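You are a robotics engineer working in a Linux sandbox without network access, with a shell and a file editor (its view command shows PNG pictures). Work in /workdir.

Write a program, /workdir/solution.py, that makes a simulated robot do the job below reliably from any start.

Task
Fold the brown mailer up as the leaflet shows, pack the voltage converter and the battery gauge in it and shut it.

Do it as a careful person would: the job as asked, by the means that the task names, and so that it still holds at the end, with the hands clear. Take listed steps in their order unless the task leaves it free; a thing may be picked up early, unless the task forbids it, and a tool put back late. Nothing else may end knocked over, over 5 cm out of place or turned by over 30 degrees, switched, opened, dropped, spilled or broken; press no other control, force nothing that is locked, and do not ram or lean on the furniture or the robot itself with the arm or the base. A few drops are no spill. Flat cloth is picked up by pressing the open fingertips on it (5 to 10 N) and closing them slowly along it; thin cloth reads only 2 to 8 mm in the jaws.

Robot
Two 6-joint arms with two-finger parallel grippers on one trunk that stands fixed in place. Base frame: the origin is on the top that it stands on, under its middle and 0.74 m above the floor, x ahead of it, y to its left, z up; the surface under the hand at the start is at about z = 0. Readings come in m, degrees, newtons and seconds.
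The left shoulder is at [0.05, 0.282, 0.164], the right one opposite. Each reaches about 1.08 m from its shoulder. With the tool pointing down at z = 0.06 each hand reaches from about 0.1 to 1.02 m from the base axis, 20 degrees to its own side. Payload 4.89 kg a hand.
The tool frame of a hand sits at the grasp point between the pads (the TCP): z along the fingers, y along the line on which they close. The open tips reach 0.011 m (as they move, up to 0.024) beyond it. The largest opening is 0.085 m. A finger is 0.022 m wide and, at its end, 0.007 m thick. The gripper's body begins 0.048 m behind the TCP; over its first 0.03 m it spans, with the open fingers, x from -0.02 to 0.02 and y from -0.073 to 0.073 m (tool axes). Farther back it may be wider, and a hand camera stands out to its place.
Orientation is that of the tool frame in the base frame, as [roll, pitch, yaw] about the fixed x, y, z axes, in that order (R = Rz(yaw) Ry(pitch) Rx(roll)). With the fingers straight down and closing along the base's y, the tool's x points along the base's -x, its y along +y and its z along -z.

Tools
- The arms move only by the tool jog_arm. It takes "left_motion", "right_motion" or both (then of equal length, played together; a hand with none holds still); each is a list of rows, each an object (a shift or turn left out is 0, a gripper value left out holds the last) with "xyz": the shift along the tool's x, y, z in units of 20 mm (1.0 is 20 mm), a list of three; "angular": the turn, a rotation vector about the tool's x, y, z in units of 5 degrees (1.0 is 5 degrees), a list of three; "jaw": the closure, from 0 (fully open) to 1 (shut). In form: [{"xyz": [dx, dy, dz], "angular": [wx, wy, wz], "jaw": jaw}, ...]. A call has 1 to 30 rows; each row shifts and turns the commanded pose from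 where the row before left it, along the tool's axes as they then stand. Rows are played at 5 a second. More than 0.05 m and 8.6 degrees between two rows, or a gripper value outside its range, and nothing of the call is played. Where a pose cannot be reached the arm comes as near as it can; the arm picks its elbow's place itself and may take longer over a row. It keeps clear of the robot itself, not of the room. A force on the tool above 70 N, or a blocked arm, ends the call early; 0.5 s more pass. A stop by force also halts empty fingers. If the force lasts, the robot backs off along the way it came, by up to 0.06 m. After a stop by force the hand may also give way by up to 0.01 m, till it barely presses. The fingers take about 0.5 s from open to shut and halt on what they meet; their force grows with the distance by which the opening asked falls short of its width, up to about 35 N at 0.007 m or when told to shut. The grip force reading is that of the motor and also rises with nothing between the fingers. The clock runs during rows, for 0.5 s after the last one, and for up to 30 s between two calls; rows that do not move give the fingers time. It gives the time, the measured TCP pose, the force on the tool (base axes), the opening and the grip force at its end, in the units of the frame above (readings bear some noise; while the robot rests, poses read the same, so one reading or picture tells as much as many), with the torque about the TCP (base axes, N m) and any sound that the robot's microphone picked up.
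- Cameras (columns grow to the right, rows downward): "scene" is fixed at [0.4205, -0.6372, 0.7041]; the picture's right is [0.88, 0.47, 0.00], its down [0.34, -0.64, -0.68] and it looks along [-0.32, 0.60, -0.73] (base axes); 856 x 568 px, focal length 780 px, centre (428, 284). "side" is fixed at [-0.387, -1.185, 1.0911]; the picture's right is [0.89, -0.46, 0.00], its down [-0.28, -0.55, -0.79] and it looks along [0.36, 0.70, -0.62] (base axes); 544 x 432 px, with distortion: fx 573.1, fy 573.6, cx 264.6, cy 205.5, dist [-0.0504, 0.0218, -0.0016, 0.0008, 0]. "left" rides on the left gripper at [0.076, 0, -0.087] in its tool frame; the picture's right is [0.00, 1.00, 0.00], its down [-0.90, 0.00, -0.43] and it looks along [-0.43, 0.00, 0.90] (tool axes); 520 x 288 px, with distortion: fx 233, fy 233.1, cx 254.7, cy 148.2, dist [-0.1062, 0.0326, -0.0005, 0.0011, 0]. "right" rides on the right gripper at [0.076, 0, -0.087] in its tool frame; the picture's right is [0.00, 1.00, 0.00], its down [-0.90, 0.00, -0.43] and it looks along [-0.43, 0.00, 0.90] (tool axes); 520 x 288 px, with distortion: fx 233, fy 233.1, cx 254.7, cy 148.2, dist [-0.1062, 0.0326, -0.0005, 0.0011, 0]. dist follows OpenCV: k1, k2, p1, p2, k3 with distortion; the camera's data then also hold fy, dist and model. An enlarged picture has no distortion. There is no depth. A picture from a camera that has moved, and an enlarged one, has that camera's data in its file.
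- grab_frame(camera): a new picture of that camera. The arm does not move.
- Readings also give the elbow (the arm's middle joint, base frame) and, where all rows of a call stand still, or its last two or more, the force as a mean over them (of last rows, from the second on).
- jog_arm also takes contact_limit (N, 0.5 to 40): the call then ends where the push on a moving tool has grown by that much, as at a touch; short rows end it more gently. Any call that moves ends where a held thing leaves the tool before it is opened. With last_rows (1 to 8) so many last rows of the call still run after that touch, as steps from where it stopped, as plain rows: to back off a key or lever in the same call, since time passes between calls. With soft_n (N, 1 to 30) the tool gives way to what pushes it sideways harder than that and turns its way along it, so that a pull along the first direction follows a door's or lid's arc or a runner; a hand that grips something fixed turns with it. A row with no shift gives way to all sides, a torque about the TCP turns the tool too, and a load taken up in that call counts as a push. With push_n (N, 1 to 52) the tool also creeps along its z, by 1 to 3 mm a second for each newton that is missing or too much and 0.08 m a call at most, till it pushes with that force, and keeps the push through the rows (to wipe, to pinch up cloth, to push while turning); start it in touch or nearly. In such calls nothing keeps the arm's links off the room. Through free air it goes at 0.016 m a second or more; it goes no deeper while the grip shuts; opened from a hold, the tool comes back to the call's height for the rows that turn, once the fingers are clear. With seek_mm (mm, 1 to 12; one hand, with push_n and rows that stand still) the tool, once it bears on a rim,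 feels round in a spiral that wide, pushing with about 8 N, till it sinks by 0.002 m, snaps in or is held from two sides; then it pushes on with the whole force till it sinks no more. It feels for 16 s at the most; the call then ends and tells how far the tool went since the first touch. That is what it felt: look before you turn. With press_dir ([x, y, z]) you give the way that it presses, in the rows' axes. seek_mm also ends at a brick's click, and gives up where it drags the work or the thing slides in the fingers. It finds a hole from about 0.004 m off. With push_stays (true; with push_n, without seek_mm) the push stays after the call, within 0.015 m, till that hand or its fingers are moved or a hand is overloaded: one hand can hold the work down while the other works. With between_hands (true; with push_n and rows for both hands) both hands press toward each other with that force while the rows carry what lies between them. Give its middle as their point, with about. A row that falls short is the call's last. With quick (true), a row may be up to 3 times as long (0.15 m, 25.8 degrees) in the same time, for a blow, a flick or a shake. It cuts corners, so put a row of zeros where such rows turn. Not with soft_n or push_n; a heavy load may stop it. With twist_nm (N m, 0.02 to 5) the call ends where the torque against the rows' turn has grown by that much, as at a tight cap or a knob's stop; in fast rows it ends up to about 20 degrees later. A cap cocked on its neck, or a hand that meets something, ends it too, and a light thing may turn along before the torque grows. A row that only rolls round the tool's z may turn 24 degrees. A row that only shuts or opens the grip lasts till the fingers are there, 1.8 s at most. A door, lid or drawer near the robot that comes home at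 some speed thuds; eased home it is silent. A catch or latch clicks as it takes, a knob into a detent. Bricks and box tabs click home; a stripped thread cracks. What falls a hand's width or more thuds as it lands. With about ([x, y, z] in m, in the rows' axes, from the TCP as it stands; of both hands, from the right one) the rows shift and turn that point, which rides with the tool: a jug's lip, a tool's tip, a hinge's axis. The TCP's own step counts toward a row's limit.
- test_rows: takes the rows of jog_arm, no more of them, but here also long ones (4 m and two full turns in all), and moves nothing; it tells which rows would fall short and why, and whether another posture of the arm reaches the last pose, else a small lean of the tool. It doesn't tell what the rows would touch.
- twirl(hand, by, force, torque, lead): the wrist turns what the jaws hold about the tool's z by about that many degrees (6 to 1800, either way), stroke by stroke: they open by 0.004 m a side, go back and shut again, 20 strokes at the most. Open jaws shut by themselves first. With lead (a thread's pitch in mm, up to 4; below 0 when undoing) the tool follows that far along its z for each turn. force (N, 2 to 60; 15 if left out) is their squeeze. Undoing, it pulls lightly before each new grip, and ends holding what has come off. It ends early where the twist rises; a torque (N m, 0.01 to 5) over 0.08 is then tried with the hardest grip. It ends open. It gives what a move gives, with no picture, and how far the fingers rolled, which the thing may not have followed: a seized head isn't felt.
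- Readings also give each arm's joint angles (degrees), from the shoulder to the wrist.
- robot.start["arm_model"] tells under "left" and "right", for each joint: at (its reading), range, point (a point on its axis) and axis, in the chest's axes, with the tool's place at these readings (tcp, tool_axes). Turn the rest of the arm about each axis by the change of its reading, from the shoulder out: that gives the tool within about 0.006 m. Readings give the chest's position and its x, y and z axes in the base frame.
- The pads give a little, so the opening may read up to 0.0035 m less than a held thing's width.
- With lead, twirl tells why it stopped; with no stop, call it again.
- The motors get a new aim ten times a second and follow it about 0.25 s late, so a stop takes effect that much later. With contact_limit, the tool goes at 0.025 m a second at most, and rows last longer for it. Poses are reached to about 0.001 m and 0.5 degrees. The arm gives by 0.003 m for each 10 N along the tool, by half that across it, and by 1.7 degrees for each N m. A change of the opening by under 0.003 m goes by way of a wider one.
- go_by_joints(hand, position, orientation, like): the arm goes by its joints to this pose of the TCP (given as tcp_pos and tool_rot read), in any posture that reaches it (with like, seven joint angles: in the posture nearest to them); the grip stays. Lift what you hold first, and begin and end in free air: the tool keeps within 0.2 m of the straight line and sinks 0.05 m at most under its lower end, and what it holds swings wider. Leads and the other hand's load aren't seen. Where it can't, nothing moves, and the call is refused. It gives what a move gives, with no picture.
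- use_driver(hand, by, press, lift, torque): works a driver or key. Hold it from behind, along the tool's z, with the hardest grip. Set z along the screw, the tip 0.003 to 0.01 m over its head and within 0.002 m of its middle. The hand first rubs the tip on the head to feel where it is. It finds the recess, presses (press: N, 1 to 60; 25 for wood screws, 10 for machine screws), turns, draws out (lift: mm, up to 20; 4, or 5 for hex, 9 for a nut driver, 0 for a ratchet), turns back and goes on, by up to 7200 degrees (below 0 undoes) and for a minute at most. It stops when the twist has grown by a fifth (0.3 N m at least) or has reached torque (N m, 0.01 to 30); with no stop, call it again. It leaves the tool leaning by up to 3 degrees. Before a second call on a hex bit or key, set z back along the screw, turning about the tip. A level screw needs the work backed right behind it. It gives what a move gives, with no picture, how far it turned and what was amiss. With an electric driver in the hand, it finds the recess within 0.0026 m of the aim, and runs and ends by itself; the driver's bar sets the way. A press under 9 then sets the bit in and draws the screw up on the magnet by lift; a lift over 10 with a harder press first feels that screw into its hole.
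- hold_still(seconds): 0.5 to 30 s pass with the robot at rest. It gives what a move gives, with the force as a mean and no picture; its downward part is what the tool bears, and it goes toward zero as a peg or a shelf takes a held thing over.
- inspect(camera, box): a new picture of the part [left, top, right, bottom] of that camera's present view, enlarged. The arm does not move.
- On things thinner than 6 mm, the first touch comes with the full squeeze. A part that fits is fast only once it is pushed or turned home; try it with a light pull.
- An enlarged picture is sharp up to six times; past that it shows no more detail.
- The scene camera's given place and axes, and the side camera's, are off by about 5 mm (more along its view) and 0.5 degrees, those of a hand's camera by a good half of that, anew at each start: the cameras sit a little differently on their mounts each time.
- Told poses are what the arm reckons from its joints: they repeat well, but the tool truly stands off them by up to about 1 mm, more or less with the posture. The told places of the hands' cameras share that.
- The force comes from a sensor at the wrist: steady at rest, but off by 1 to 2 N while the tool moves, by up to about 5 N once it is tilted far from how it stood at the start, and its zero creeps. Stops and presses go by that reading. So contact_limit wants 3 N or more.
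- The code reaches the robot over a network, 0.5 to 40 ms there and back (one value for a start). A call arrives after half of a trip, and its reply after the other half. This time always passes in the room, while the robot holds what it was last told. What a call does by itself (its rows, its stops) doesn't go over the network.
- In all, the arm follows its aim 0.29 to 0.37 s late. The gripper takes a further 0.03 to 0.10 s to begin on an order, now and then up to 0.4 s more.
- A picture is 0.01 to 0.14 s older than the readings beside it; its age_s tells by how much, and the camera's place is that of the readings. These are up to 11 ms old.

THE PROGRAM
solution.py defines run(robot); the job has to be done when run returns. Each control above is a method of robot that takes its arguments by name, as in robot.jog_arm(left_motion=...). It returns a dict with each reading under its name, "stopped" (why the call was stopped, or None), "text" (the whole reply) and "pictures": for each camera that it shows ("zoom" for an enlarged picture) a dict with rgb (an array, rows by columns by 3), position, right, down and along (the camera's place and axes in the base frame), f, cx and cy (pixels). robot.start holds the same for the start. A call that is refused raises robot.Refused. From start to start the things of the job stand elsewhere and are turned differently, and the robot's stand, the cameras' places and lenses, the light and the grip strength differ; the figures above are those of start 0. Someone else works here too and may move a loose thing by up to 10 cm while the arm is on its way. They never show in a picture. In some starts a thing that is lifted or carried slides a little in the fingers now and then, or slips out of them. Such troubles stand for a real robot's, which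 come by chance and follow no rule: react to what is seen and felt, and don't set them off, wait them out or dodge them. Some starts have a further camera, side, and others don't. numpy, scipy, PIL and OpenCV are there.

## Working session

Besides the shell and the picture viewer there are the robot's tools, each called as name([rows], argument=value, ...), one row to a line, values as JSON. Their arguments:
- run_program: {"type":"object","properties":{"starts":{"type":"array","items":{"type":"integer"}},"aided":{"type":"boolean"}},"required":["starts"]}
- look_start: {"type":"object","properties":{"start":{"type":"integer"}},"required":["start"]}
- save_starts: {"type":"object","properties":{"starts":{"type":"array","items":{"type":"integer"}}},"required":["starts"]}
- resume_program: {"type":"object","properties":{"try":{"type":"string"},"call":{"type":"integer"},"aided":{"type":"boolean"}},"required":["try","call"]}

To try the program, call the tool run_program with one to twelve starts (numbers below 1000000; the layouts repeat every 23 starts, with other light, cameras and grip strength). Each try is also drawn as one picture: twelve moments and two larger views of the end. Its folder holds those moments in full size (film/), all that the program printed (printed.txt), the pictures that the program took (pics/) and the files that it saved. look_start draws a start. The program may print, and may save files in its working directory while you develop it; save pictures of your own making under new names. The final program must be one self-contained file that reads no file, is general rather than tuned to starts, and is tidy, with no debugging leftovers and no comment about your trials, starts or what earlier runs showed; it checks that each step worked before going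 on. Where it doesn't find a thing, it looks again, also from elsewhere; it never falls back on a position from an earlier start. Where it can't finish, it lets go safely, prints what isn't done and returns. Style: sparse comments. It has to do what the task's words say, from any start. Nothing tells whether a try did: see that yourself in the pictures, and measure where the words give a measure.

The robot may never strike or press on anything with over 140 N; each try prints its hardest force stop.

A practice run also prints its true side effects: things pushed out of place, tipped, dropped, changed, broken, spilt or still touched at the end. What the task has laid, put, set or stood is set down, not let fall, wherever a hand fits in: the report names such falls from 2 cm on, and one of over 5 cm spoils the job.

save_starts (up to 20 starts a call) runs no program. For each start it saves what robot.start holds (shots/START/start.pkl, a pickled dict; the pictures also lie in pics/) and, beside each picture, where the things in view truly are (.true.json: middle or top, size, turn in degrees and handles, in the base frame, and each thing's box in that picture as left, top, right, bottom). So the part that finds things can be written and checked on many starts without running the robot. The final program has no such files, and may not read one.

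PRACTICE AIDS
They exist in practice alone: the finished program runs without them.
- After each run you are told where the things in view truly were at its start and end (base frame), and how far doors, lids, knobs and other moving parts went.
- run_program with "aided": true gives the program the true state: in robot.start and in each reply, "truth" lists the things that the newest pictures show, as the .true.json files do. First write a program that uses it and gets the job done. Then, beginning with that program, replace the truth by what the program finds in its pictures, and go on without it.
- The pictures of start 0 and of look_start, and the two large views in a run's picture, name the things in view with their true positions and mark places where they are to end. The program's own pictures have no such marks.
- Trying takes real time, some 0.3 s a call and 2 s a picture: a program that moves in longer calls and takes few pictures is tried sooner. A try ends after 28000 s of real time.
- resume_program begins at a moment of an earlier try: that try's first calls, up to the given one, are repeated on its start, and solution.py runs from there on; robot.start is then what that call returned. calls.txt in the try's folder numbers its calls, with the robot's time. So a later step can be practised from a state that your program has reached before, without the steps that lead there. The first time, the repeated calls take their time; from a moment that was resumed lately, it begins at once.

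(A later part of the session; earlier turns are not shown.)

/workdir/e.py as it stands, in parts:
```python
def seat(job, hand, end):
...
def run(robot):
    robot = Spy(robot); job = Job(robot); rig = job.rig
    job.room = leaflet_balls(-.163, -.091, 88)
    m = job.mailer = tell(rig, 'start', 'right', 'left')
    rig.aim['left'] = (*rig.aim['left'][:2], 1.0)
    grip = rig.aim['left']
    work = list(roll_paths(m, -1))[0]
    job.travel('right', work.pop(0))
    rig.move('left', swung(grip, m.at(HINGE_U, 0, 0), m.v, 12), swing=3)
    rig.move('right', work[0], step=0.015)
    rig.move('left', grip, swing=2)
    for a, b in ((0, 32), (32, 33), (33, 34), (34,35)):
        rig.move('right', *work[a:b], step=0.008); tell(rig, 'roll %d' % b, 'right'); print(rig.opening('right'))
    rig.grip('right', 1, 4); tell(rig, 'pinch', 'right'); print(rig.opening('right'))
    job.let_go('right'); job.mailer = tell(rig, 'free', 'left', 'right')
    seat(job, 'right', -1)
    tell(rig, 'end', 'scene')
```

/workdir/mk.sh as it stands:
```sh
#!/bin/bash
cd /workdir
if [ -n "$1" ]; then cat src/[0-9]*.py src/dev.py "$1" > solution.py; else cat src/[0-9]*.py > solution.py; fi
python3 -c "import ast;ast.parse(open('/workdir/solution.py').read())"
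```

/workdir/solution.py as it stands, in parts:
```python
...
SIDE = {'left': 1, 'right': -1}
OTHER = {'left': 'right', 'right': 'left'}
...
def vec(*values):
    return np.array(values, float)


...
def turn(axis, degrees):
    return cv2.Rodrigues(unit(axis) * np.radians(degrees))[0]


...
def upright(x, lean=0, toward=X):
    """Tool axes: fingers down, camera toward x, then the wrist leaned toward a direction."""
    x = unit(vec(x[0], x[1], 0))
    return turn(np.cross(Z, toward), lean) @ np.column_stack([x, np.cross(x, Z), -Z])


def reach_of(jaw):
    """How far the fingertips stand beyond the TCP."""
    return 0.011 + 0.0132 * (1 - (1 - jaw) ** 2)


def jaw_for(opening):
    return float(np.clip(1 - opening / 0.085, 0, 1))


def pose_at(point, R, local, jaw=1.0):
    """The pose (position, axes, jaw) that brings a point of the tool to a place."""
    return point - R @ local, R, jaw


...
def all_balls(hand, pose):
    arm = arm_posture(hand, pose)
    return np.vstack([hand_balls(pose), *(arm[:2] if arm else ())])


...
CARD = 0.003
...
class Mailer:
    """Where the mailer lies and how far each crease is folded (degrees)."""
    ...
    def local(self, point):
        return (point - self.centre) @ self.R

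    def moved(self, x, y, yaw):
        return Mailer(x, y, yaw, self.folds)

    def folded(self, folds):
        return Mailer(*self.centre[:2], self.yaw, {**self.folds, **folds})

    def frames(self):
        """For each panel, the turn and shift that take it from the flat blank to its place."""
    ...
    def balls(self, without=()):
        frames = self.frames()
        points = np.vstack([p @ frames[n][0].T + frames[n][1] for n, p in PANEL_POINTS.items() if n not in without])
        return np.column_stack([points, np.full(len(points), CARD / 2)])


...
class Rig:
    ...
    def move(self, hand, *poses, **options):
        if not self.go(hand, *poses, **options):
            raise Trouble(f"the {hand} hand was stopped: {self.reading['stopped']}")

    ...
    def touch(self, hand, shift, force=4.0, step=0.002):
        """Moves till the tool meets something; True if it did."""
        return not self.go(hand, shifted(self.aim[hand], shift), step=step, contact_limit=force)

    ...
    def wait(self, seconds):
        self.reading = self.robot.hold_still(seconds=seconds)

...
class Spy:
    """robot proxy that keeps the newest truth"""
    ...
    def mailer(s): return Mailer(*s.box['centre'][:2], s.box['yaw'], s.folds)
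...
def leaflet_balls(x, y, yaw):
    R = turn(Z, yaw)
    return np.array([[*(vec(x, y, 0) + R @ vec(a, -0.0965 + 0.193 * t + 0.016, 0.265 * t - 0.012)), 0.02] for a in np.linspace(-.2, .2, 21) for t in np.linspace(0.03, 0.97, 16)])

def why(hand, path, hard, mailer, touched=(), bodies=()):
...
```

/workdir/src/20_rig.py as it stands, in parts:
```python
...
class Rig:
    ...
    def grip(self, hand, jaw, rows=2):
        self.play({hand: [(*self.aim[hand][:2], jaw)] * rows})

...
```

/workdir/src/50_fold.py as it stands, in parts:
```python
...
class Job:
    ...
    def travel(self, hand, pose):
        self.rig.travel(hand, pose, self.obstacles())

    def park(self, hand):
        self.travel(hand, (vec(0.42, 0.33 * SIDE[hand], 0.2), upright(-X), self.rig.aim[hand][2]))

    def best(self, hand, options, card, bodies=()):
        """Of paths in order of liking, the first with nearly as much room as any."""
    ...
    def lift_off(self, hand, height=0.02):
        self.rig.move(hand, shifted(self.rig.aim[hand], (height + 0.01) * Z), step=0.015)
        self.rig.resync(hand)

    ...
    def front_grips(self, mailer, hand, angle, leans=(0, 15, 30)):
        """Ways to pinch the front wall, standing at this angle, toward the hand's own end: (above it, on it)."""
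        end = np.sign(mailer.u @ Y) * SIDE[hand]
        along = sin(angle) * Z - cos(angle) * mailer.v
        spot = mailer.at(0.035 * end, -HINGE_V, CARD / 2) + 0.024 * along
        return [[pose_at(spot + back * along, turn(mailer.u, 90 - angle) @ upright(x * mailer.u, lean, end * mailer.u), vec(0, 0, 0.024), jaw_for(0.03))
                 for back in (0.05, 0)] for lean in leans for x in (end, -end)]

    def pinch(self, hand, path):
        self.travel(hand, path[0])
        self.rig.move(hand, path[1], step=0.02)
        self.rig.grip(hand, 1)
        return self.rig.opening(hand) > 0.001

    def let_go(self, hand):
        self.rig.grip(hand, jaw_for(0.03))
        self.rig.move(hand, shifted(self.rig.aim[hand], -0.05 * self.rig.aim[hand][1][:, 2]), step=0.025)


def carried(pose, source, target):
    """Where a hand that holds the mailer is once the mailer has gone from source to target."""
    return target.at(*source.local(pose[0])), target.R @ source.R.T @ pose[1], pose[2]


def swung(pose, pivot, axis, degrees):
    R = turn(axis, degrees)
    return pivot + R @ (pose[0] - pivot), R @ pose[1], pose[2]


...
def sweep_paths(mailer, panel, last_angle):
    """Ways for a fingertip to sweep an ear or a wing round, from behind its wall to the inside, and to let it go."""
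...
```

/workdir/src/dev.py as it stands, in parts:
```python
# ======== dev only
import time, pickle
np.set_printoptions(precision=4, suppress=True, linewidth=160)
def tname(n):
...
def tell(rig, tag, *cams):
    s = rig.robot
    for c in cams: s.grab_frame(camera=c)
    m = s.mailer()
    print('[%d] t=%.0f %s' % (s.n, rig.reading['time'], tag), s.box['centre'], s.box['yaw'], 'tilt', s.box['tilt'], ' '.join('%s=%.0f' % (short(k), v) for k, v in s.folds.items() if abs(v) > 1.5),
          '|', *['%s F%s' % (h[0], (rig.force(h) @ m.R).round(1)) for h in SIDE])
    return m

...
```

```bash
cd /workdir; python3 - <<'E'
s=open('e.py').read()
a=s.index("    grip = rig.aim['left']\n"); b=s.index("    rig.grip('right', 1, 4)")
s=s[:a]+s[b:]
s=s.replace("    seat(job, 'right', -1)\n","    seat(job, 'right', -1)\n    job.park('right'); job.let_go('left'); job.mailer = tell(rig, 'free', 'left')\n    seat(job, 'left', 1)\n")
open('e.py','w').write(s)
E
./mk.sh e.py; tail -1 runs/034_start1/calls.txt
```

```text
172 330.0 s grab_frame
```

resume_program(try="034_start1", call=172, aided=true)

```text
start 1: the program ran to its end; ended at 368 s after 45 calls; force stops 0; side effects: none; picture: runs/035_start1/film.png
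truly, at the start (base frame, m): brown mailer middle [0.217, -0.124, 0.002], turned 110.0 degrees; voltage converter middle [0.095, 0.209, 0.012], turned -68.0 degrees; brown mailer inside top [0.214, -0.125, 0.003], turned 110.0 degrees; battery gauge middle [0.33, 0.281, 0.009], turned 140.0 degrees; brown mailer left front ear middle [0.328, -0.198, 0.002], turned to -0.0 degrees (shut 90.0, open 0.0); brown mailer front wall middle [0.293, -0.097, 0.002], turned to 0.0 degrees (shut 90.0, open 0.0); brown mailer left inner wall middle [0.279, -0.296, 0.002], turned to -0.0 degrees (shut 90.0, open 0.0); brown mailer left wall top middle [0.268, -0.266, 0.002], turned to -0.0 degrees (shut 90.0, open 0.0)
truly, at the end (base frame, m): brown mailer middle [0.24, -0.05, 0.002], turned 135.0 degrees; voltage converter middle [0.095, 0.209, 0.012], turned -68.0 degrees; brown mailer inside top [0.237, -0.052, 0.003], turned 135.0 degrees; battery gauge middle [0.33, 0.281, 0.009], turned 140.0 degrees; brown mailer right wall top middle [0.179, 0.011, 0.06], turned to 94.2 degrees (shut 90.0, open 0.0); brown mailer right lid wing middle [0.13, -0.02, 0.111], turned to 0.3 degrees (shut 90.0, open 0.0); brown mailer right inner wall middle [0.182, 0.008, 0.031], turned to 85.1 degrees (shut 90.0, open 0.0); brown mailer right outer wall middle [0.177, 0.013, 0.031], turned to 89.5 degrees (shut 90.0, open 0.0); brown mailer right front ear middle [0.2, 0.031, 0.03], turned to 89.4 degrees (shut 90.0, open 0.0); brown mailer right back ear middle [0.158, -0.011, 0.03], turned to 89.4 degrees (shut 90.0, open 0.0); brown mailer lid middle [0.2, -0.089, 0.11], turned to -0.5 degrees (shut 90.0, open 0.0); brown mailer front wall middle [0.277, -0.013, 0.031], turned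 to 88.7 degrees (shut 90.0, open 0.0); brown mailer back wall middle [0.202, -0.087, 0.031], turned to 87.7 degrees (shut 90.0, open 0.0); brown mailer tuck flap middle [0.198, -0.092, 0.186], turned to 0.7 degrees (shut 90.0, open 0.0); brown mailer left wall top middle [0.3, -0.11, 0.06], turned to 94.9 degrees (shut 90.0, open 0.0); brown mailer left inner wall middle [0.297, -0.107, 0.031], turned to 84.4 degrees (shut 90.0, open 0.0)
truly, parts that move: brown mailer left front ear turns from 90 (shut) to 0 (open) degrees: -0 at the start, -0 to 89.9 on the way, 89.4 at the end; brown mailer front wall turns from 90 (shut) to 0 (open) degrees: 0 at the start, 0 to 89 on the way, 88.7 at the end; brown mailer left inner wall turns from 90 (shut) to 0 (open) degrees: -0 at the start, -0 to 103.5 on the way, 84.4 at the end; brown mailer left wall top turns from 90 (shut) to 0 (open) degrees: -0 at the start, -0 to 99 on the way, 94.9 at the end; brown mailer right front ear turns from 90 (shut) to 0 (open) degrees: 89.4 at the start, 89.4 to 90 on the way, 89.4 at the end; brown mailer right inner wall turns from 90 (shut) to 0 (open) degrees: 99.3 at the start, 85.1 to 99.3 on the way, 85.1 at the end; brown mailer left outer wall turns from 90 (shut) to 0 (open) degrees: 0.6 at the start, -5.1 to 90.4 on the way, 89.5 at the end; brown mailer right wall top turns from 90 (shut) to 0 (open) degrees: 79.9 at the start, 79.9 to 94.2 on the way, 94.2 at the end
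t=89 be-=89 fe+=89 i+=99 t+=80 o+=90 be+=89 | l F[ 0.9 -1.9  0.7] r F[0.5 1.8 7.9]
[18] t=342 press 0.0872 [0.24, -0.05, 0.002] 135.0 tilt 0 t-=88 i-=92 o-=90 fe-=89 front=89 be-=89 fe+=89 i+=99 t+=80 o+=90 be+=89 | l F[ 0.1 -1.7  1.3] r F[ 3.3  2.8 11.1]
[20] t=344 press 0.0868 [0.24, -0.05, 0.002] 135.0 tilt 0 t-=94 i-=85 o-=90 fe-=89 front=89 be-=89 fe+=89 i+=99 t+=80 o+=90 be+=89 | l F[-0.1 -1.8  1. ] r F[ 1.7  2.8 12.4]
[22] t=345 press 0.0866 [0.24, -0.05, 0.002] 135.0 tilt 0 t-=95 i-=84 o-=90 fe-=89 front=89 be-=89 fe+=89 i+=99 t+=80 o+=90 be+=89 | l F[-0.2 -1.6  1.3] r F[ 3.4  5.1 17.4]
[24] t=346 off [0.24, -0.05, 0.002] 135.0 tilt 0 t-=95 i-=84 o-=90 fe-=89 front=89 be-=89 fe+=89 i+=99 t+=80 o+=90 be+=89 | l F[ 1.3 -1.3  1.1] r F[ 0.2 -0.6 -0.9]
[28] t=354 free [0.24, -0.05, 0.002] 135.0 tilt 0 t-=95 i-=84 o-=90 fe-=89 front=89 be-=89 fe+=89 i+=99 t+=80 o+=90 be+=89 back=88 | l F[ 0.8 -1.7  0.5] r F[ 1.1 -0.7 -1.3]
   room left 0.02
   [31] stopped: stopped in row 5 (left hand): the force on the tool changed by as much
   [31] ['heard: click']
[32] t=360 touch 0.0884 [0.24, -0.05, 0.002] 135.0 tilt 0 t-=95 i-=84 o-=90 fe-=89 front=89 be-=89 fe+=89 i+=98 t+=81 o+=90 be+=89 back=88 | l F[ 1.  -0.8  2.1] r F[ 0.6 -0.6 -1.3]
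[34] t=362 press 0.0882 [0.24, -0.05, 0.002] 135.0 tilt 0 t-=95 i-=84 o-=90 fe-=89 front=89 be-=89 fe+=89 i+=98 t+=81 o+=90 be+=89 back=88 | l F[ 1.3 -0.6  4. ] r F[ 0.9 -0.5 -1.4]
[36] t=363 press 0.0877 [0.24, -0.05, 0.002] 135.0 tilt 0 t-=95 i-=84 o-=90 fe-=89 front=89 be-=89 fe+=90 i+=96 t+=83 o+=90 be+=90 back=88 | l F[ 1.4 -0.3  8.8] r F[ 1.1 -0.6 -1.2]
[38] t=364 press 0.0872 [0.24, -0.05, 0.002] 135.0 tilt 0 t-=95 i-=84 o-=90 fe-=89 front=89 be-=89 fe+=90 i+=91 t+=88 o+=90 be+=90 back=88 | l F[ 1.  -0.6 10.7] r F[ 0.8 -0.5 -1.2]
[40] t=366 press 0.0864 [0.24, -0.05, 0.002] 135.0 tilt 0 t-=95 i-=84 o-=90 fe-=89 front=89 be-=89 fe+=90 i+=85 t+=94 o+=90 be+=90 back=88 | l F[ 0.7 -1.4 13. ] r F[ 0.5 -0.6 -1. ]
[42] t=367 press 0.0863 [0.24, -0.05, 0.002] 135.0 tilt 0 t-=95 i-=84 o-=90 fe-=89 front=89 be-=89 fe+=90 i+=85 t+=94 o+=90 be+=90 back=88 | l F[ 1.3 -1.3 17.5] r F[ 0.5 -0.6 -1.1]
[44] t=368 off [0.24, -0.05, 0.002] 135.0 tilt 0 t-=95 i-=84 o-=90 fe-=89 front=89 be-=89 fe+=89 i+=85 t+=94 o+=90 be+=89 back=88 | l F[ 1.  -0.8  0.5] r F[ 0.8 -0.7 -0.6]
[45] t=368 end [0.24, -0.05, 0.002] 135.0 tilt 0 t-=95 i-=84 o-=90 fe-=89 front=89 be-=89 fe+=89 i+=85 t+=94 o+=90 be+=89 back=88 | l F[ 1.  -0.8  0.5] r F[ 0.8 -0.7 -0.6]
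```

```bash
cd /workdir; head -14 runs/035_start1/printed.txt | cut -c1-230; tail -3 runs/035_start1/calls.txt
```

```text
[2] t=330 start [0.24, -0.05, 0.002] 135.0 tilt 0 t-=76 i-=103 o-=90 fe-=90 front=89 be-=90 fe+=89 i+=99 t+=80 o+=90 be+=89 | l F[ 0.7 -1.7  1.1] r F[ 0.5 -0.1 -2.4]
[4] t=332 pinch [0.24, -0.05, 0.002] 135.0 tilt 0 t-=78 i-=102 o-=90 fe-=90 front=89 be-=90 fe+=89 i+=99 t+=80 o+=90 be+=89 | l F[ 0.8 -1.7  0.7] r F[ 0.1 -0.1 -1.1]
0.0095
[8] t=334 free [0.24, -0.05, 0.002] 135.0 tilt 0 t-=79 i-=101 o-=90 fe-=89 front=89 be-=89 fe+=89 i+=99 t+=80 o+=90 be+=89 | l F[ 0.6 -2.1  0.5] r F[ 0.8 -0.4 -1.2]
   room right 0.02
   [11] stopped: stopped in row 5 (right hand): the force on the tool changed by as muc
   [11] ['heard: click']
[12] t=338 touch 0.0883 [0.24, -0.05, 0.002] 135.0 tilt 0 t-=84 i-=96 o-=90 fe-=89 front=89 be-=89 fe+=89 i+=99 t+=80 o+=90 be+=89 | l F[ 0.6 -1.8  0.7] r F[ 0.1 -1.   0.3]
[14] t=340 press 0.0882 [0.24, -0.05, 0.002] 135.0 tilt 0 t-=84 i-=96 o-=90 fe-=89 front=89 be-=89 fe+=89 i+=99 t+=80 o+=90 be+=89 | l F[ 0.7 -2.   0.7] r F[ 0.4 -0.1  2. ]
[16] t=341 press 0.0878 [0.24, -0.05, 0.002] 135.0 tilt 0 t-=84 i-=95 o-=90 fe-=89 front=89 be-=89 fe+=89 i+=99 t+=80 o+=90 be+=89 | l F[ 0.9 -1.9  0.7] r F[0.5 1.8 7.9]
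[18] t=342 press 0.0872 [0.24, -0.05, 0.002] 135.0 tilt 0 t-=88 i-=92 o-=90 fe-=89 front=89 be-=89 fe+=89 i+=99 t+=80 o+=90 be+=89 | l F[ 0.1 -1.7  1.3] r F[ 3.3  2.8 11.1]
[20] t=344 press 0.0868 [0.24, -0.05, 0.002] 135.0 tilt 0 t-=94 i-=85 o-=90 fe-=89 front=89 be-=89 fe+=89 i+=99 t+=80 o+=90 be+=89 | l F[-0.1 -1.8  1. ] r F[ 1.7  2.8 12.4]
[22] t=345 press 0.0866 [0.24, -0.05, 0.002] 135.0 tilt 0 t-=95 i-=84 o-=90 fe-=89 front=89 be-=89 fe+=89 i+=99 t+=80 o+=90 be+=89 | l F[-0.2 -1.6  1.3] r F[ 3.4  5.1 17.4]
[24] t=346 off [0.24, -0.05, 0.002] 135.0 tilt 0 t-=95 i-=84 o-=90 fe-=89 front=89 be-=89 fe+=89 i+=99 t+=80 o+=90 be+=89 | l F[ 1.3 -1.3  1.1] r F[ 0.2 -0.6 -0.9]
215 368.2 s jog_arm
216 368.2 s grab_frame
217 368.2 s grab_frame
```

View /workdir/runs/035_start1/film.png

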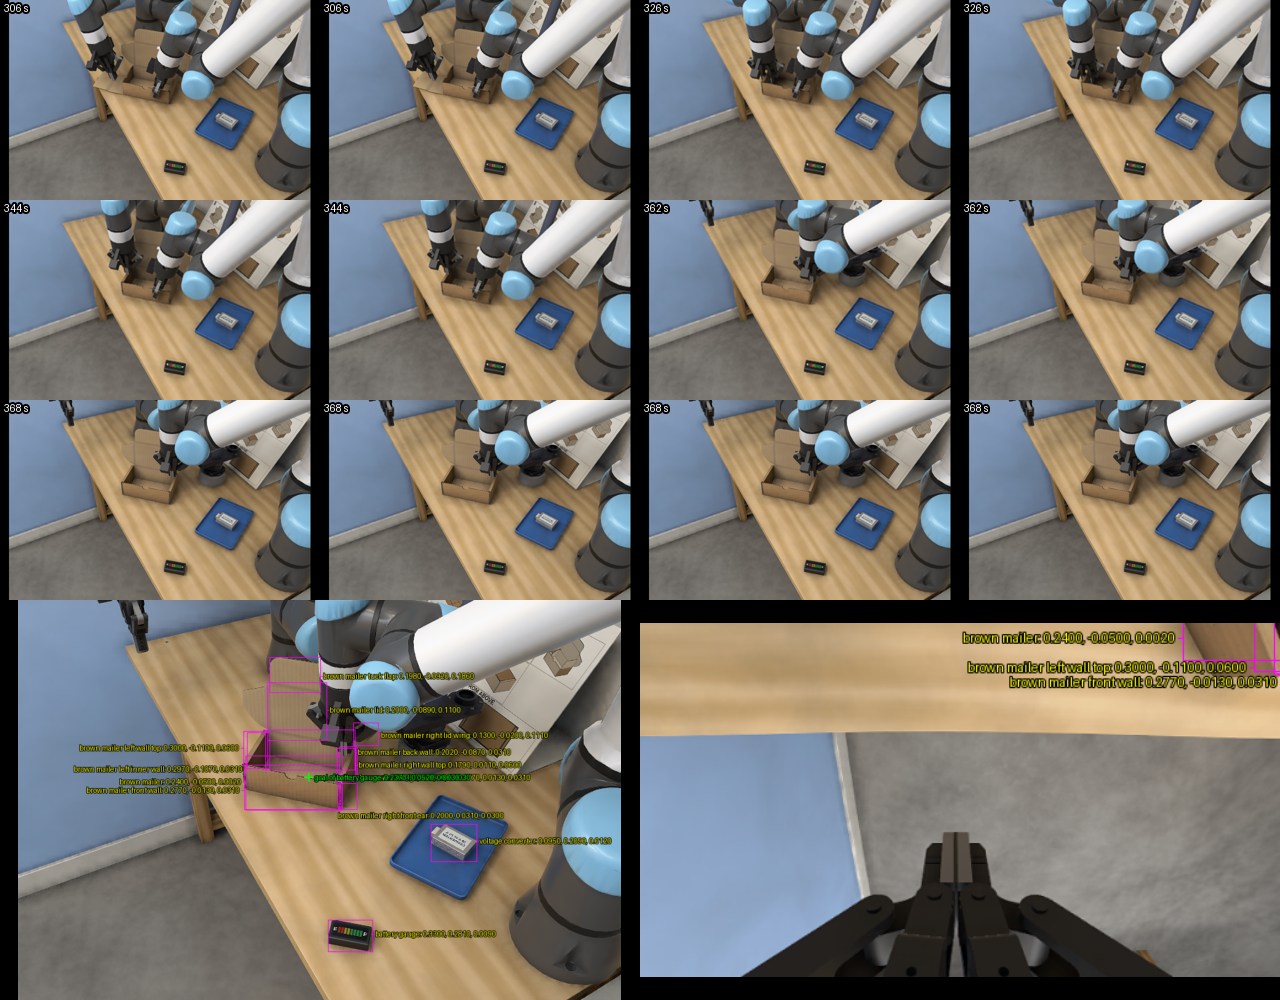

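```bash
cd /workdir; cat >> src/50_fold.py <<'E'


def flap_paths(mailer):
    """Pinches the flap from above and turns it about its crease."""
    R, shift = mailer.frames()['flap']
    along, hinge = R[:, 1], R @ vec(0, 0.21, CARD / 2) + shift
    slant = np.degrees(np.arctan2(-along @ mailer.v, along[2]))
    for x in (1, -1):
        axes = turn(mailer.u, slant) @ upright(x * mailer.u)
        above, on = [pose_at(hinge + r * along, axes, vec(0, 0, reach_of(1)), jaw_for(0.04)) for r in (0.07, 0.018)]
        yield [above, on] + [swung((*on[:2], 1), hinge, mailer.u, a) for a in range(0, 61, 5)]


def shut_paths(mailer):
    for x in (1, -1):
        yield shut_path(mailer, x * mailer.u)


def shut_path(mailer, x):
    """The front finger folds the flap, the rear one drives the lid; together they tuck the flap in."""
    def face(name, v, lid, flap):
        R, shift = mailer.folded({'lid': lid, 'flap': flap}).frames()[name]
        return R @ vec(0, v, 0) + shift, -R[:, 2]

    first, rest, path = mailer.folds['lid'], mailer.folds['flap'], []
    keys = [(first, flap, 0.042, -25) for flap in np.linspace(rest - 20, 95, 10)]
    keys += [(first + (67 - first) * t, 95 + 20 * min(1, 1.5 * t), 0.042 - 0.014 * t, -25 + 47 * t) for t in np.linspace(0.1, 1, 10)]
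    for lid, flap, reach, slant in keys:
        R = turn(mailer.u, slant) @ upright(x)
        back = np.sign(R[:, 1] @ mailer.v) * R[:, 1]
        (point, normal), (hinge, rear) = face('flap', 0.21 + reach, lid, flap), face('lid', 0.11, lid, flap)
        point = point + 0.007 * back * (normal @ back > 0)
        opening = np.clip((hinge - point) @ rear / (back @ rear), 0.045 if flap < 90 else 0.02, 0.07)
        path.append(pose_at(point + opening / 2 * back, R, vec(0, 0, reach_of(jaw_for(opening))), jaw_for(opening)))
    reach = (point + opening * back - hinge) @ np.cross(rear, mailer.u) * -1
    for t in np.linspace(0.125, 1, 8):
        lid, opening = 67 + 21 * t, 0.06
        R = turn(mailer.u, 22 - 14 * t) @ upright(x)
        back = np.sign(R[:, 1] @ mailer.v) * R[:, 1]
        point = face('lid', 0.11 + abs(reach), lid, 90)[0]
        path.append(pose_at(point - opening / 2 * back, R, vec(0, 0, reach_of(jaw_for(opening))), jaw_for(opening)))
    return path
E
cat > e.py <<'E'
def sweep(job, hand, panel, angle):
    rig, m = job.rig, job.mailer
    options = list(sweep_paths(m, panel, angle))
    k = job.best(hand, options, m.balls(without=[panel]), all_balls(OTHER[hand], rig.aim[OTHER[hand]])); work = options[k]; print(k)
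    job.travel(hand, work[0])
    rig.move(hand, *work[:-9], step=0.01); tell(rig, 'swept', hand, 'scene')
    rig.wait(4); rig.move(hand, *work[-9:]); job.mailer = tell(rig, 'rest', hand, 'scene')

def hold_front(job, hand):
    rig, m = job.rig, job.mailer
    grips = job.front_grips(m, hand, m.folds['front'], leans=(25, 15, 8, 0))
    work = grips[job.best(hand, grips, m.balls(without=['front']), all_balls(OTHER[hand], rig.aim[OTHER[hand]]))]
    job.pinch(hand, work)

def run(robot):
    robot = Spy(robot); job = Job(robot); rig = job.rig
    job.room = leaflet_balls(-.163, -.091, 88)
    m = job.mailer = tell(rig, 'start', 'right', 'left', 'scene')
    hold_front(job, 'left')
    sweep(job, 'right', ('wing', -1), 150)
    job.park('right'); m = job.mailer
    rig.move('left', carried(rig.aim['left'], m, m.moved(.26, -.12, 85)), step=0.015, swing=4)
    job.mailer = tell(rig, 'moved', 'left')
    job.let_go('left'); job.park('left'); job.mailer = tell(rig, 'free', 'scene')
    hold_front(job, 'right')
    sweep(job, 'left', ('wing', 1), 150)
    job.park('left'); job.let_go('right'); job.park('right'); m = job.mailer = tell(rig, 'free', 'scene')
    options = list(flap_paths(m)); work = options[job.best('left', options, m.balls(without=['flap']), all_balls('right', rig.aim['right']))]
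    job.pinch('left', work); print(rig.opening('left'))
    rig.move('left', *work[2:]); tell(rig, 'flap', 'left', 'scene'); rig.wait(3)
    rig.move('left', *work[-2:-8:-1]); job.let_go('left'); m = job.mailer = tell(rig, 'flap rest', 'left', 'scene')
    options = list(shut_paths(m)); work = options[job.best('left', options, m.balls(without=['flap', 'lid']), all_balls('right', rig.aim['right']))]
    job.travel('left', work[0])
    for a, b in ((0, 6), (6, 10), (10, 13), (13, 16), (16, 18), (18, 20), (20, 23), (23, 28)):
        rig.move('left', *work[a:b], step=0.008); tell(rig, 'shut %d' % b, 'scene')
    rig.touch('left', -0.012 * Z, force=12); tell(rig, 'down', 'left', 'scene')
    rig.wait(3); job.lift_off('left', .05); tell(rig, 'off', 'left', 'scene')
    rig.wait(10); tell(rig, 'end', 'scene')
E
./mk.sh e.py; python3 - <<'E'
exec(open('/workdir/solution.py').read())
F={'front':89,'back':88,'lid':0,'flap':25}
for s in(1,-1): F.update({(n,s):90 for n in('outer','top','inner','front ear','back ear','wing')})
m=Mailer(.26,-.12,85,F)
for p in shut_path(m,m.u): print(m.local(p[0]+p[1][:,2]*reach_of(p[2])).round(4), (p[1][:,2]@m.R).round(2), round(.085*(1-p[2]),4))
for h in SIDE:
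  print([why(h,p,np.zeros((0,4)),m,['flap','lid']) for p in shut_paths(m)])
  m2=m.folded({'flap':0});print([why(h,p,np.zeros((0,4)),m2,['flap']) for p in flap_paths(m2)])
E
```

```text
[-0.      0.0831  0.1895] [-0.   -0.42 -0.91] 0.045
[-0.      0.0758  0.1887] [-0.   -0.42 -0.91] 0.045
[-0.      0.0687  0.1867] [-0.   -0.42 -0.91] 0.045
[-0.      0.0622  0.1835] [-0.   -0.42 -0.91] 0.045
[-0.      0.0562  0.1792] [-0.   -0.42 -0.91] 0.045
[-0.      0.0511  0.1739] [-0.   -0.42 -0.91] 0.045
[-0.      0.047   0.1678] [-0.   -0.42 -0.91] 0.045
[-0.      0.0378  0.164 ] [-0.   -0.42 -0.91] 0.0453
[-0.      0.0368  0.1566] [-0.   -0.42 -0.91] 0.0469
[-0.      0.0364  0.1492] [-0.   -0.42 -0.91] 0.0472
[0.     0.0271 0.1441] [ 0.   -0.35 -0.94] 0.0462
[0.     0.0187 0.1384] [ 0.   -0.27 -0.96] 0.0452
[0.     0.0113 0.132 ] [ 0.   -0.19 -0.98] 0.0441
[-0.      0.0048  0.1253] [ 0.   -0.11 -0.99] 0.0429
[ 0.     -0.0009  0.1182] [ 0.   -0.03 -1.  ] 0.0416
[ 0.     -0.0057  0.111 ] [ 0.    0.06 -1.  ] 0.0403
[-0.     -0.0101  0.1038] [-0.    0.14 -0.99] 0.0392
[-0.     -0.0146  0.0967] [-0.    0.22 -0.98] 0.0387
[-0.     -0.0183  0.0892] [ 0.    0.3  -0.95] 0.0381
[ 0.     -0.0212  0.0813] [-0.    0.37 -0.93] 0.0376
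[ 0.     -0.0331  0.0753] [ 0.    0.35 -0.94] 0.06
[-0.     -0.0345  0.0734] [ 0.    0.32 -0.95] 0.06
[ 0.     -0.0358  0.0716] [ 0.    0.29 -0.96] 0.06
[-0.     -0.0369  0.0696] [ 0.    0.26 -0.97] 0.06
[ 0.     -0.0379  0.0677] [ 0.    0.23 -0.97] 0.06
[-0.     -0.0387  0.0657] [-0.    0.2  -0.98] 0.06
[ 0.     -0.0393  0.0637] [-0.    0.17 -0.99] 0.06
[-0.     -0.0398  0.0617] [ 0.    0.14 -0.99] 0.06
[[(23, 0, 'post'), (24, 1, 'table'), (24, 2, 'table')], [(23, 0, 'post'), (24, 1, 'table'), (24, 2, 'table')]]
[[(24, 0, 'table'), (24, 1, 'table'), (24, 2, 'table')], [(24, 0, 'table'), (24, 1, 'table'), (24, 2, 'table')]]
[[(24, 0, 'table'), (24, 1, 'table'), (24, 2, 'table')], [(24, 0, 'table'), (24, 1, 'table'), (24, 2, 'table')]]
[[(24, 0, 'table'), (24, 1, 'table'), (24, 2, 'table')], [(24, 0, 'table'), (24, 1, 'table'), (24, 2, 'table')]]
```

resume_program(try="035_start1", call=217, aided=true)

```text
start 1: the program ran to its end; ended at 517 s after 80 calls; force stops 1, the hardest at 74 N; side effects: none; picture: runs/036_start1/film.png
truly, at the start (base frame, m): brown mailer middle [0.217, -0.124, 0.002], turned 110.0 degrees; voltage converter middle [0.095, 0.209, 0.012], turned -68.0 degrees; brown mailer inside top [0.214, -0.125, 0.003], turned 110.0 degrees; battery gauge middle [0.33, 0.281, 0.009], turned 140.0 degrees; brown mailer left front ear middle [0.328, -0.198, 0.002], turned to -0.0 degrees (shut 90.0, open 0.0); brown mailer front wall middle [0.293, -0.097, 0.002], turned to 0.0 degrees (shut 90.0, open 0.0); brown mailer left inner wall middle [0.279, -0.296, 0.002], turned to -0.0 degrees (shut 90.0, open 0.0); brown mailer left wall top middle [0.268, -0.266, 0.002], turned to -0.0 degrees (shut 90.0, open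 0.0)
truly, at the end (base frame, m): brown mailer middle [0.283, -0.127, 0.002], turned 85.0 degrees; voltage converter middle [0.095, 0.209, 0.012], turned -68.0 degrees; brown mailer inside top [0.279, -0.127, 0.003], turned 85.0 degrees; battery gauge middle [0.33, 0.281, 0.009], turned 140.0 degrees; brown mailer tuck flap middle [0.282, -0.127, 0.161], turned to 67.9 degrees (shut 90.0, open 0.0); brown mailer lid middle [0.245, -0.123, 0.109], turned to 12.6 degrees (shut 90.0, open 0.0); brown mailer right lid wing middle [0.273, -0.046, 0.104], turned to 81.8 degrees (shut 90.0, open 0.0); brown mailer left lid wing middle [0.258, -0.206, 0.104], turned to 79.5 degrees (shut 90.0, open 0.0); brown mailer right wall top middle [0.291, -0.042, 0.06], turned to 93.4 degrees (shut 90.0, open 0.0); brown mailer left wall top middle [0.275, -0.212, 0.06], turned to 94.9 degrees (shut 90.0, open 0.0); brown mailer back wall middle [0.232, -0.122, 0.031], turned to 91.3 degrees (shut 90.0, open 0.0); brown mailer front wall middle [0.335, -0.132, 0.031], turned to 88.9 degrees (shut 90.0, open 0.0); brown mailer right inner wall middle [0.29, -0.046, 0.031], turned to 85.9 degrees (shut 90.0, open 0.0); brown mailer left inner wall middle [0.275, -0.208, 0.031], turned to 84.4 degrees (shut 90.0, open 0.0); brown mailer right outer wall middle [0.291, -0.039, 0.031], turned to 89.5 degrees (shut 90.0, open 0.0); brown mailer left outer wall middle [0.275, -0.215, 0.031], turned to 89.6 degrees (shut 90.0, open 0.0)
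truly, parts that move: brown mailer left front ear turns from 90 (shut) to 0 (open) degrees: -0 at the start, -0 to 89.5 on the way, 89.4 at the end; brown mailer front wall turns from 90 (shut) to 0 (open) degrees: 0 at the start, 0 to 89.7 on the way, 88.9 at the end; brown mailer left inner wall turns from 90 (shut) to 0 (open) degrees: -0 at the start, -0 to 103 on the way, 84.4 at the end; brown mailer left wall top turns from 90 (shut) to 0 (open) degrees: -0 at the start, -0 to 96.2 on the way, 94.9 at the end; brown mailer left outer wall turns from 90 (shut) to 0 (open) degrees: 89.7 at the start, 89.5 to 89.7 on the way, 89.6 at the end; brown mailer right front ear turns from 90 (shut) to 0 (open) degrees: 89.4 at the start, 89.4 to 90 on the way, 89.4 at the end; brown mailer right inner wall turns from 90 (shut) to 0 (open) degrees: 99.2 at the start, 85.1 to 99.2 on the way, 85.9 at the end; brown mailer right wall top turns from 90 (shut) to 0 (open) degrees: 80 at the start, 80 to 94.2 on the way, 93.4 at the end
=86 o+=90 fe+=89 be+=90 lid=26 front=89 back=91 flap=29 t-=96 i-=84 o-=90 w-=81 be-=90 fe-=89 | l F[ 2.6  2.7 11.4] r F[ 1.7 -0.7 -0.7]
   [56] stopped: stopped in row 6 (left hand): the held thing left the tool; the comman
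[58] t=486 shut 13 [0.241, -0.12, 0.002] 85.0 tilt 0 t+=93 w+=82 i+=86 o+=90 fe+=89 be+=90 lid=26 front=89 back=91 flap=52 t-=95 i-=84 o-=90 w-=81 be-=90 fe-=89 | l F[-1.1  0.7  6.6] r F[ 1.8 -0.1 -0.4]
[60] t=489 shut 16 [0.257, -0.122, 0.002] 85.0 tilt 0 t+=93 w+=82 i+=86 o+=90 fe+=89 be+=90 lid=26 front=89 back=91 flap=87 t-=96 i-=83 o-=90 w-=80 be-=90 fe-=89 | l F[ 1.7  8.  24.6] r F[ 1.2 -0.1 -0.5]
[62] t=491 shut 18 [0.263, -0.124, 0.002] 85.0 tilt 0 t+=93 w+=82 i+=86 o+=90 fe+=89 be+=90 lid=26 front=89 back=91 flap=104 t-=96 i-=83 o-=90 w-=80 be-=90 fe-=89 | l F[-1.   9.6 32.1] r F[ 1.5 -0.1 -0.6]
[64] t=492 shut 20 [0.274, -0.125, 0.002] 85.0 tilt 0 t+=93 w+=82 i+=86 o+=90 fe+=89 be+=90 lid=26 front=89 back=91 flap=129 t-=96 i-=84 o-=90 w-=80 be-=90 fe-=89 | l F[-0.7 10.4 28.5] r F[ 1.4 -0.6 -0.5]
[66] t=495 shut 23 [0.277, -0.125, 0.002] 85.0 tilt 0 t+=93 w+=82 i+=86 o+=90 fe+=89 be+=90 lid=26 front=89 back=91 flap=102 t-=96 i-=83 o-=90 w-=80 be-=90 fe-=89 | l F[ 3.4 12.  42.2] r F[ 1.3 -0.4 -1.2]
   [67] stopped: stopped in row 3 (left hand): the held thing left the tool; the comman
   [68] stopped: stopped in row 4 (left hand): the held thing left the tool; the comman
   [69] stopped: stopped in row 3 (left hand): the held thing left the tool; the comman
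[71] t=500 shut 28 [0.287, -0.127, 0.005] 85.0 tilt 4 t+=93 w+=82 i+=86 o+=90 fe+=89 be+=90 lid=26 front=89 back=91 flap=108 t-=95 i-=84 o-=90 w-=80 be-=90 fe-=89 | l F[ 3.9 -1.4 61.4] r F[ 1.2 -0.4 -0.9]
   [72] stopped: stopped in row 4 (left hand): the force on the tool passed its limit a
   [72] ['stops so far: 1, the hardest at 74 N']
[74] t=501 down [0.287, -0.127, 0.002] 85.0 tilt 0 t+=93 w+=82 i+=86 o+=90 fe+=89 be+=90 lid=20 front=89 back=91 flap=104 t-=95 i-=84 o-=90 w-=80 be-=90 fe-=89 | l F[ 1.8 -1.4  8.5] r F[ 0.8 -0.5 -1.1]
   [76] ['stops so far: 1, the hardest at 74 N']
[78] t=506 off [0.283, -0.127, 0.002] 85.0 tilt 0 t+=93 w+=82 i+=86 o+=90 fe+=89 be+=90 lid=13 front=89 back=91 flap=68 t-=95 i-=84 o-=90 w-=80 be-=90 fe-=89 | l F[0.7 0.2 0.4] r F[ 1.  -0.9 -0.9]
[80] t=517 end [0.283, -0.127, 0.002] 85.0 tilt 0 t+=93 w+=82 i+=86 o+=90 fe+=89 be+=90 lid=13 front=89 back=91 flap=68 t-=95 i-=84 o-=90 w-=80 be-=90 fe-=89 | l F[ 0.6 -0.1  0.4] r F[ 1.2 -0.9 -1. ]
```

```bash
cd /workdir; head -24 runs/036_start1/printed.txt | sed -E 's/ (t|i|o|fe|be)[+-]=[0-9]+//g' | cut -c1-200; ls runs/036_start1/pics | grep png | tr '\n' ' '
```

```text
[3] t=368 start [0.24, -0.05, 0.002] 135.0 tilt 0 front=89 back=88 | l F[ 0.8 -0.7  0.7] r F[ 0.8 -0.4 -0.7]
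   room left 0.02
   room right 0.0184
0
[10] t=388 swept [0.238, -0.05, 0.002] 134.0 tilt 0 lid=-3 front=89 back=88 w-=139 | l F[ 3.4 -0.2  0.9] r F[-0.8 -0.6 -0.3]
[14] t=395 rest [0.239, -0.05, 0.002] 135.0 tilt 0 lid=-3 front=89 back=91 w-=81 | l F[ 0.4 -1.3  0.8] r F[ 1.8 -0.6 -0.5]
[17] t=404 moved [0.261, -0.121, 0.002] 85.0 tilt 0 front=89 back=91 w-=81 | l F[2.  0.7 1.5] r F[ 0.4 -0.1 -0.8]
   travel left err [-0.8  0.1 -1.3] [0.4 0.3 0.5]
[21] t=410 free [0.261, -0.121, 0.002] 85.0 tilt 0 front=89 back=91 w-=81 | l F[ 0.3 -0.4  0.5] r F[ 0.9 -0.6 -0.9]
   room right 0.02
   travel right err [-0.2 -1.2 -1. ] [ 0.5  0.5 -0.8]
   room left 0.02
0
[29] t=431 swept [0.26, -0.122, 0.002] 86.0 tilt 1 w+=141 lid=-2 front=90 back=91 w-=81 | l F[ 2.3 -0.2  0.7] r F[-1.2  0.3 -0.3]
[33] t=438 rest [0.261, -0.121, 0.002] 85.0 tilt 0 w+=82 lid=-2 front=89 back=91 w-=81 | l F[0.8 0.3 1. ] r F[ 1.2 -0.2 -1.3]
   travel left err [ 1.6 -1.2 -0.7] [-0.3  0.7  0.5]
[38] t=451 free [0.261, -0.121, 0.002] 85.0 tilt 0 w+=82 front=89 back=91 w-=81 | l F[ 0.7 -0.3  0.4] r F[ 0.7 -0.1 -0.9]
   room left 0.02
0.0027
[44] t=466 flap [0.214, -0.118, 0.006] 85.0 tilt 5 w+=82 lid=18 front=89 back=91 flap=35 w-=81 | l F[-1.1  1.3  2.8] r F[ 0.2 -0.3 -1.5]
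[50] t=473 flap rest [0.237, -0.12, 0.002] 85.0 tilt 0 w+=82 lid=7 front=89 back=91 flap=17 w-=81 | l F[-0.1  0.9  0.6] r F[ 1.1 -0.4 -1.5]
   room left 0.017
[53] t=480 shut 6 [0.238, -0.12, 0.007] 85.0 tilt 6 w+=82 lid=12 front=89 back=91 flap=17 w-=81 | l F[1.4 0.4 1.1] r F[ 1.7 -0.8 -0.5]
[55] t=483 shut 10 [0.238, -0.12, 0.003] 85.0 tilt 2 w+=82 lid=26 front=89 back=91 flap=29 w-=81 | l F[ 2.6  2.7 11.4] r F[ 1.7 -0.7 -0.7]
262_scene.png 263_right.png 264_left.png 265_scene.png 272_right.png 273_scene.png 276_right.png 277_scene.png 280_left.png 284_scene.png 291_left.png 292_scene.png 295_left.png 296_scene.png 301_scene.png 306_left.png 307_scene.png 312_left.png 313_scene.png 316_scene.png 318_scene.png 321_scene.png 323_scene.png 325_scene.png 327_scene.png 329_scene.png 334_scene.png 336_left.png 337_scene.png 340_left.png 341_scene.png 343_scene.png 
```

```bash
cd /workdir; python3 - <<'E'
s=open('src/50_fold.py').read()
a=s.index("def flap_paths"); b=s.index("def shut_paths")
s=s[:a]+'''def flap_paths(mailer, end):
    """Pinches the flap from above and turns it about its crease."""
    R, shift = mailer.frames()['flap']
    along, hinge = R[:, 1], R @ vec(0.035 * end, 0.21, CARD / 2) + shift
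    slant = np.degrees(np.arctan2(-along @ mailer.v, along[2]))
    for lean, x in itertools.product((10, 25, 0), (end, -end)):
        axes = turn(mailer.u, slant) @ upright(x * mailer.u, lean, end * mailer.u)
        above, on = [pose_at(hinge + r * along, axes, vec(0, 0, reach_of(1)), jaw_for(0.04)) for r in (0.07, 0.02)]
        yield [above, on] + [swung((*on[:2], 1), hinge, mailer.u, a) for a in range(0, 81, 5)]


'''+s[b:]
open('src/50_fold.py','w').write(s)
s=open('e.py').read()
s=s.replace("150)","168)")
s=s.replace("    job.park('left'); job.let_go('right'); job.park('right'); m = job.mailer = tell(rig, 'free', 'scene')\n","    m = job.mailer\n")
s=s.replace("flap_paths(m)","flap_paths(m, 1)").replace("work[-2:-8:-1]); job.let_go('left');","work[-2:-10:-1]); job.let_go('left'); job.let_go('right'); job.park('right');")
s=s.replace("rig.move('left', *work[a:b], step=0.008); tell","rig.move('left', *work[a:b], step=0.008, contact_limit=25); tell")
open('e.py','w').write(s)
s=open('src/dev.py').read()
s=s.replace("if abs(v) > 1.5)","if abs(v) > 1.5 and not (isinstance(k, tuple) and k[0] != 'wing' and abs(v - 90) < 7 and QUIET))").replace("import time, pickle","import time, pickle\nQUIET = True")
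open('src/dev.py','w').write(s)
E
./mk.sh e.py; python3 - <<'E'
exec(open('/workdir/solution.py').read())
F={'front':89,'back':88,'lid':0,'flap':0}
for s in(1,-1): F.update({(n,s):90 for n in('outer','top','inner','front ear','back ear','wing')})
m=Mailer(.26,-.12,85,F)
for g in Job.front_grips(None,m,'right',89,leans=(25,15)):
  b=all_balls('right',(*g[1][:2],1))
  print([why('left',p,np.zeros((0,4)),m,['flap'],b)[0] for p in flap_paths(m,1)])
E
```

```text
[(24, 0, 'table'), (8, 18, 'other'), (17, 18, 'w+/8'), (17, 18, 'w+/9'), (20, 18, 'other'), (-12, 18, 'other')]
[(-4, 18, 'other'), (-10, 18, 'other'), (17, 18, 'w+/8'), (4, 18, 'other'), (-18, 18, 'other'), (-13, 18, 'other')]
[(20, 18, 'other'), (-4, 17, 'other'), (17, 18, 'w+/8'), (17, 18, 'w+/9'), (1, 18, 'other'), (-29, 17, 'other')]
[(-15, 18, 'other'), (-15, 18, 'other'), (4, 18, 'other'), (2, 18, 'other'), (-30, 18, 'other'), (-30, 18, 'other')]
```

resume_program(try="035_start1", call=217, aided=true)

```text
start 1: the program ran to its end; ended at 503 s after 74 calls; force stops 0; side effects: none; picture: runs/037_start1/film.png
truly, at the start (base frame, m): brown mailer middle [0.217, -0.124, 0.002], turned 110.0 degrees; voltage converter middle [0.095, 0.209, 0.012], turned -68.0 degrees; brown mailer inside top [0.214, -0.125, 0.003], turned 110.0 degrees; battery gauge middle [0.33, 0.281, 0.009], turned 140.0 degrees; brown mailer left front ear middle [0.328, -0.198, 0.002], turned to -0.0 degrees (shut 90.0, open 0.0); brown mailer front wall middle [0.293, -0.097, 0.002], turned to 0.0 degrees (shut 90.0, open 0.0); brown mailer left inner wall middle [0.279, -0.296, 0.002], turned to -0.0 degrees (shut 90.0, open 0.0); brown mailer left wall top middle [0.268, -0.266, 0.002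], turned to -0.0 degrees (shut 90.0, open 0.0)
truly, at the end (base frame, m): brown mailer middle [0.263, -0.121, 0.002], turned 85.0 degrees; voltage converter middle [0.095, 0.209, 0.012], turned -68.0 degrees; brown mailer inside top [0.259, -0.12, 0.003], turned 85.0 degrees; battery gauge middle [0.33, 0.281, 0.009], turned 140.0 degrees; brown mailer tuck flap middle [0.314, -0.125, 0.112], turned to 61.8 degrees (shut 90.0, open 0.0); brown mailer lid middle [0.252, -0.12, 0.091], turned to 50.5 degrees (shut 90.0, open 0.0); brown mailer left lid wing middle [0.258, -0.197, 0.075], turned to 92.8 degrees (shut 90.0, open 0.0); brown mailer right lid wing middle [0.272, -0.045, 0.075], turned to 93.3 degrees (shut 90.0, open 0.0); brown mailer front wall middle [0.315, -0.125, 0.031], turned to 88.8 degrees (shut 90.0, open 0.0); brown mailer left wall top middle [0.255, -0.206, 0.06], turned to 93.9 degrees (shut 90.0, open 0.0); brown mailer right wall top middle [0.27, -0.036, 0.06], turned to 92.8 degrees (shut 90.0, open 0.0); brown mailer right front ear middle [0.3, -0.039, 0.03], turned to 89.4 degrees (shut 90.0, open 0.0); brown mailer back wall middle [0.212, -0.116, 0.031], turned to 91.3 degrees (shut 90.0, open 0.0); brown mailer right inner wall middle [0.27, -0.04, 0.032], turned to 86.5 degrees (shut 90.0, open 0.0); brown mailer left outer wall middle [0.255, -0.209, 0.031], turned to 89.5 degrees (shut 90.0, open 0.0); brown mailer right outer wall middle [0.271, -0.033, 0.031], turned to 89.5 degrees (shut 90.0, open 0.0)
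truly, parts that move: brown mailer left front ear turns from 90 (shut) to 0 (open) degrees: -0 at the start, -0 to 89.4 on the way, 89.4 at the end; brown mailer front wall turns from 90 (shut) to 0 (open) degrees: 0 at the start, 0 to 89.1 on the way, 88.8 at the end; brown mailer left inner wall turns from 90 (shut) to 0 (open) degrees: -0 at the start, -0 to 85.4 on the way, 85.4 at the end; brown mailer left wall top turns from 90 (shut) to 0 (open) degrees: -0 at the start, -0 to 94.9 on the way, 93.9 at the end; brown mailer right wall top turns from 90 (shut) to 0 (open) degrees: 94.2 at the start, 92.8 to 94.2 on the way, 92.8 at the end; brown mailer right lid wing turns from 90 (shut) to 0 (open) degrees: 0.3 at the start, 0.2 to 162.1 on the way, 93.3 at the end; brown mailer right inner wall turns from 90 (shut) to 0 (open) degrees: 85.1 at the start, 85.1 to 86.5 on the way, 86.5 at the end; brown mailer right outer wall turns from 90 (shut) to 0 (open) degrees: 89.5 at the start, 89.5 to 89.5 on the way, 89.5 at the end
8 1.2] r F[ 1.1 -0.1 -0.6]
   travel left err [-1.3 -0.4  1.1] [-0.1  0.4  0.6]
[21] t=410 free [0.261, -0.121, 0.002] 85.0 tilt 0 front=89 back=89 w-=93 | l F[0.4 0.1 0.6] r F[ 0.6 -0.1 -1.5]
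   room right 0.02
   room left 0.0191
0
   travel left err [ 0.1 -0.9  1.4] [0.1 1.7 1.1]
[29] t=431 swept [0.26, -0.121, 0.002] 86.0 tilt 0 w+=158 lid=-4 front=89 back=89 w-=93 | l F[ 2.  -0.6  0.9] r F[-1.1  0.7 -0.4]
[33] t=438 rest [0.26, -0.121, 0.002] 85.0 tilt 0 w+=94 lid=-4 front=89 back=90 w-=93 | l F[1.1 0.3 1.1] r F[ 1.1 -0.5 -0.8]
   room left 0.0144
0.0027
[39] t=449 flap [0.26, -0.12, 0.002] 85.0 tilt 0 w+=93 front=89 back=87 flap=78 w-=93 | l F[-1.1  1.8  5.5] r F[ 2.4  2.  -1. ]
[48] t=464 flap rest [0.26, -0.121, 0.002] 85.0 tilt 0 w+=93 front=89 back=87 flap=39 w-=93 | l F[1.5 1.5 2.6] r F[ 1.5 -0.1 -1.6]
   room left 0.0169
   travel left err [1.1 1.5 0.3] [0.5 1.4 0.4]
[51] t=470 shut 6 [0.26, -0.121, 0.002] 85.0 tilt 0 w+=93 lid=5 front=89 back=87 flap=52 w-=93 | l F[ 1. -0.  2.] r F[ 0.8 -0.1 -1.8]
[53] t=473 shut 10 [0.267, -0.122, 0.002] 85.0 tilt 1 w+=93 lid=6 front=89 back=88 flap=87 w-=93 | l F[ 0.7 -1.1  4.9] r F[ 1.  -0.3 -1.4]
[55] t=476 shut 13 [0.267, -0.122, 0.002] 85.0 tilt 0 w+=93 lid=17 front=89 back=91 flap=112 w-=93 | l F[ 0.8 -1.4  5.4] r F[ 1.1  0.1 -1.2]
[57] t=478 shut 16 [0.267, -0.122, 0.002] 85.0 tilt 0 w+=93 lid=27 front=89 back=91 flap=124 w-=93 | l F[1.5 0.  6.1] r F[ 1.5 -0.6 -1.4]
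[59] t=480 shut 18 [0.265, -0.122, 0.002] 85.0 tilt 0 w+=93 lid=42 front=89 back=91 flap=126 w-=93 | l F[-0.3  0.2  5.3] r F[ 1.7 -0.9 -0.6]
[61] t=482 shut 20 [0.264, -0.121, 0.002] 85.0 tilt 0 w+=93 lid=58 front=89 back=91 flap=128 w-=93 | l F[-0.2  1.   4.7] r F[ 1.7 -0.4 -0.6]
[63] t=484 shut 23 [0.263, -0.121, 0.002] 85.0 tilt 0 w+=93 lid=68 front=89 back=91 flap=82 w-=93 | l F[-0.3  0.2  3.1] r F[ 1.7 -0.6 -0.5]
[65] t=486 shut 28 [0.263, -0.121, 0.002] 85.0 tilt 0 w+=93 lid=82 front=89 back=91 flap=65 w-=93 | l F[ 1.6 -0.6  4.7] r F[ 1.9 -0.3 -1. ]
   [66] stopped: stopped in row 6 (left hand): the force on the tool changed by as much
[68] t=487 down [0.263, -0.122, 0.002] 85.0 tilt 0 w+=93 lid=85 front=89 back=91 flap=45 w-=93 | l F[ 1.7 -0.3  4.4] r F[ 1.6  0.2 -0.7]
[72] t=493 off [0.263, -0.121, 0.002] 85.0 tilt 0 w+=93 lid=50 front=89 back=91 flap=62 w-=93 | l F[0.5 0.4 0.4] r F[ 1.6 -0.4 -0.8]
[74] t=503 end [0.263, -0.121, 0.002] 85.0 tilt 0 w+=93 lid=50 front=89 back=91 flap=62 w-=93 | l F[ 0.5 -0.1  0.2] r F[ 1.6 -0.5 -0.8]
```

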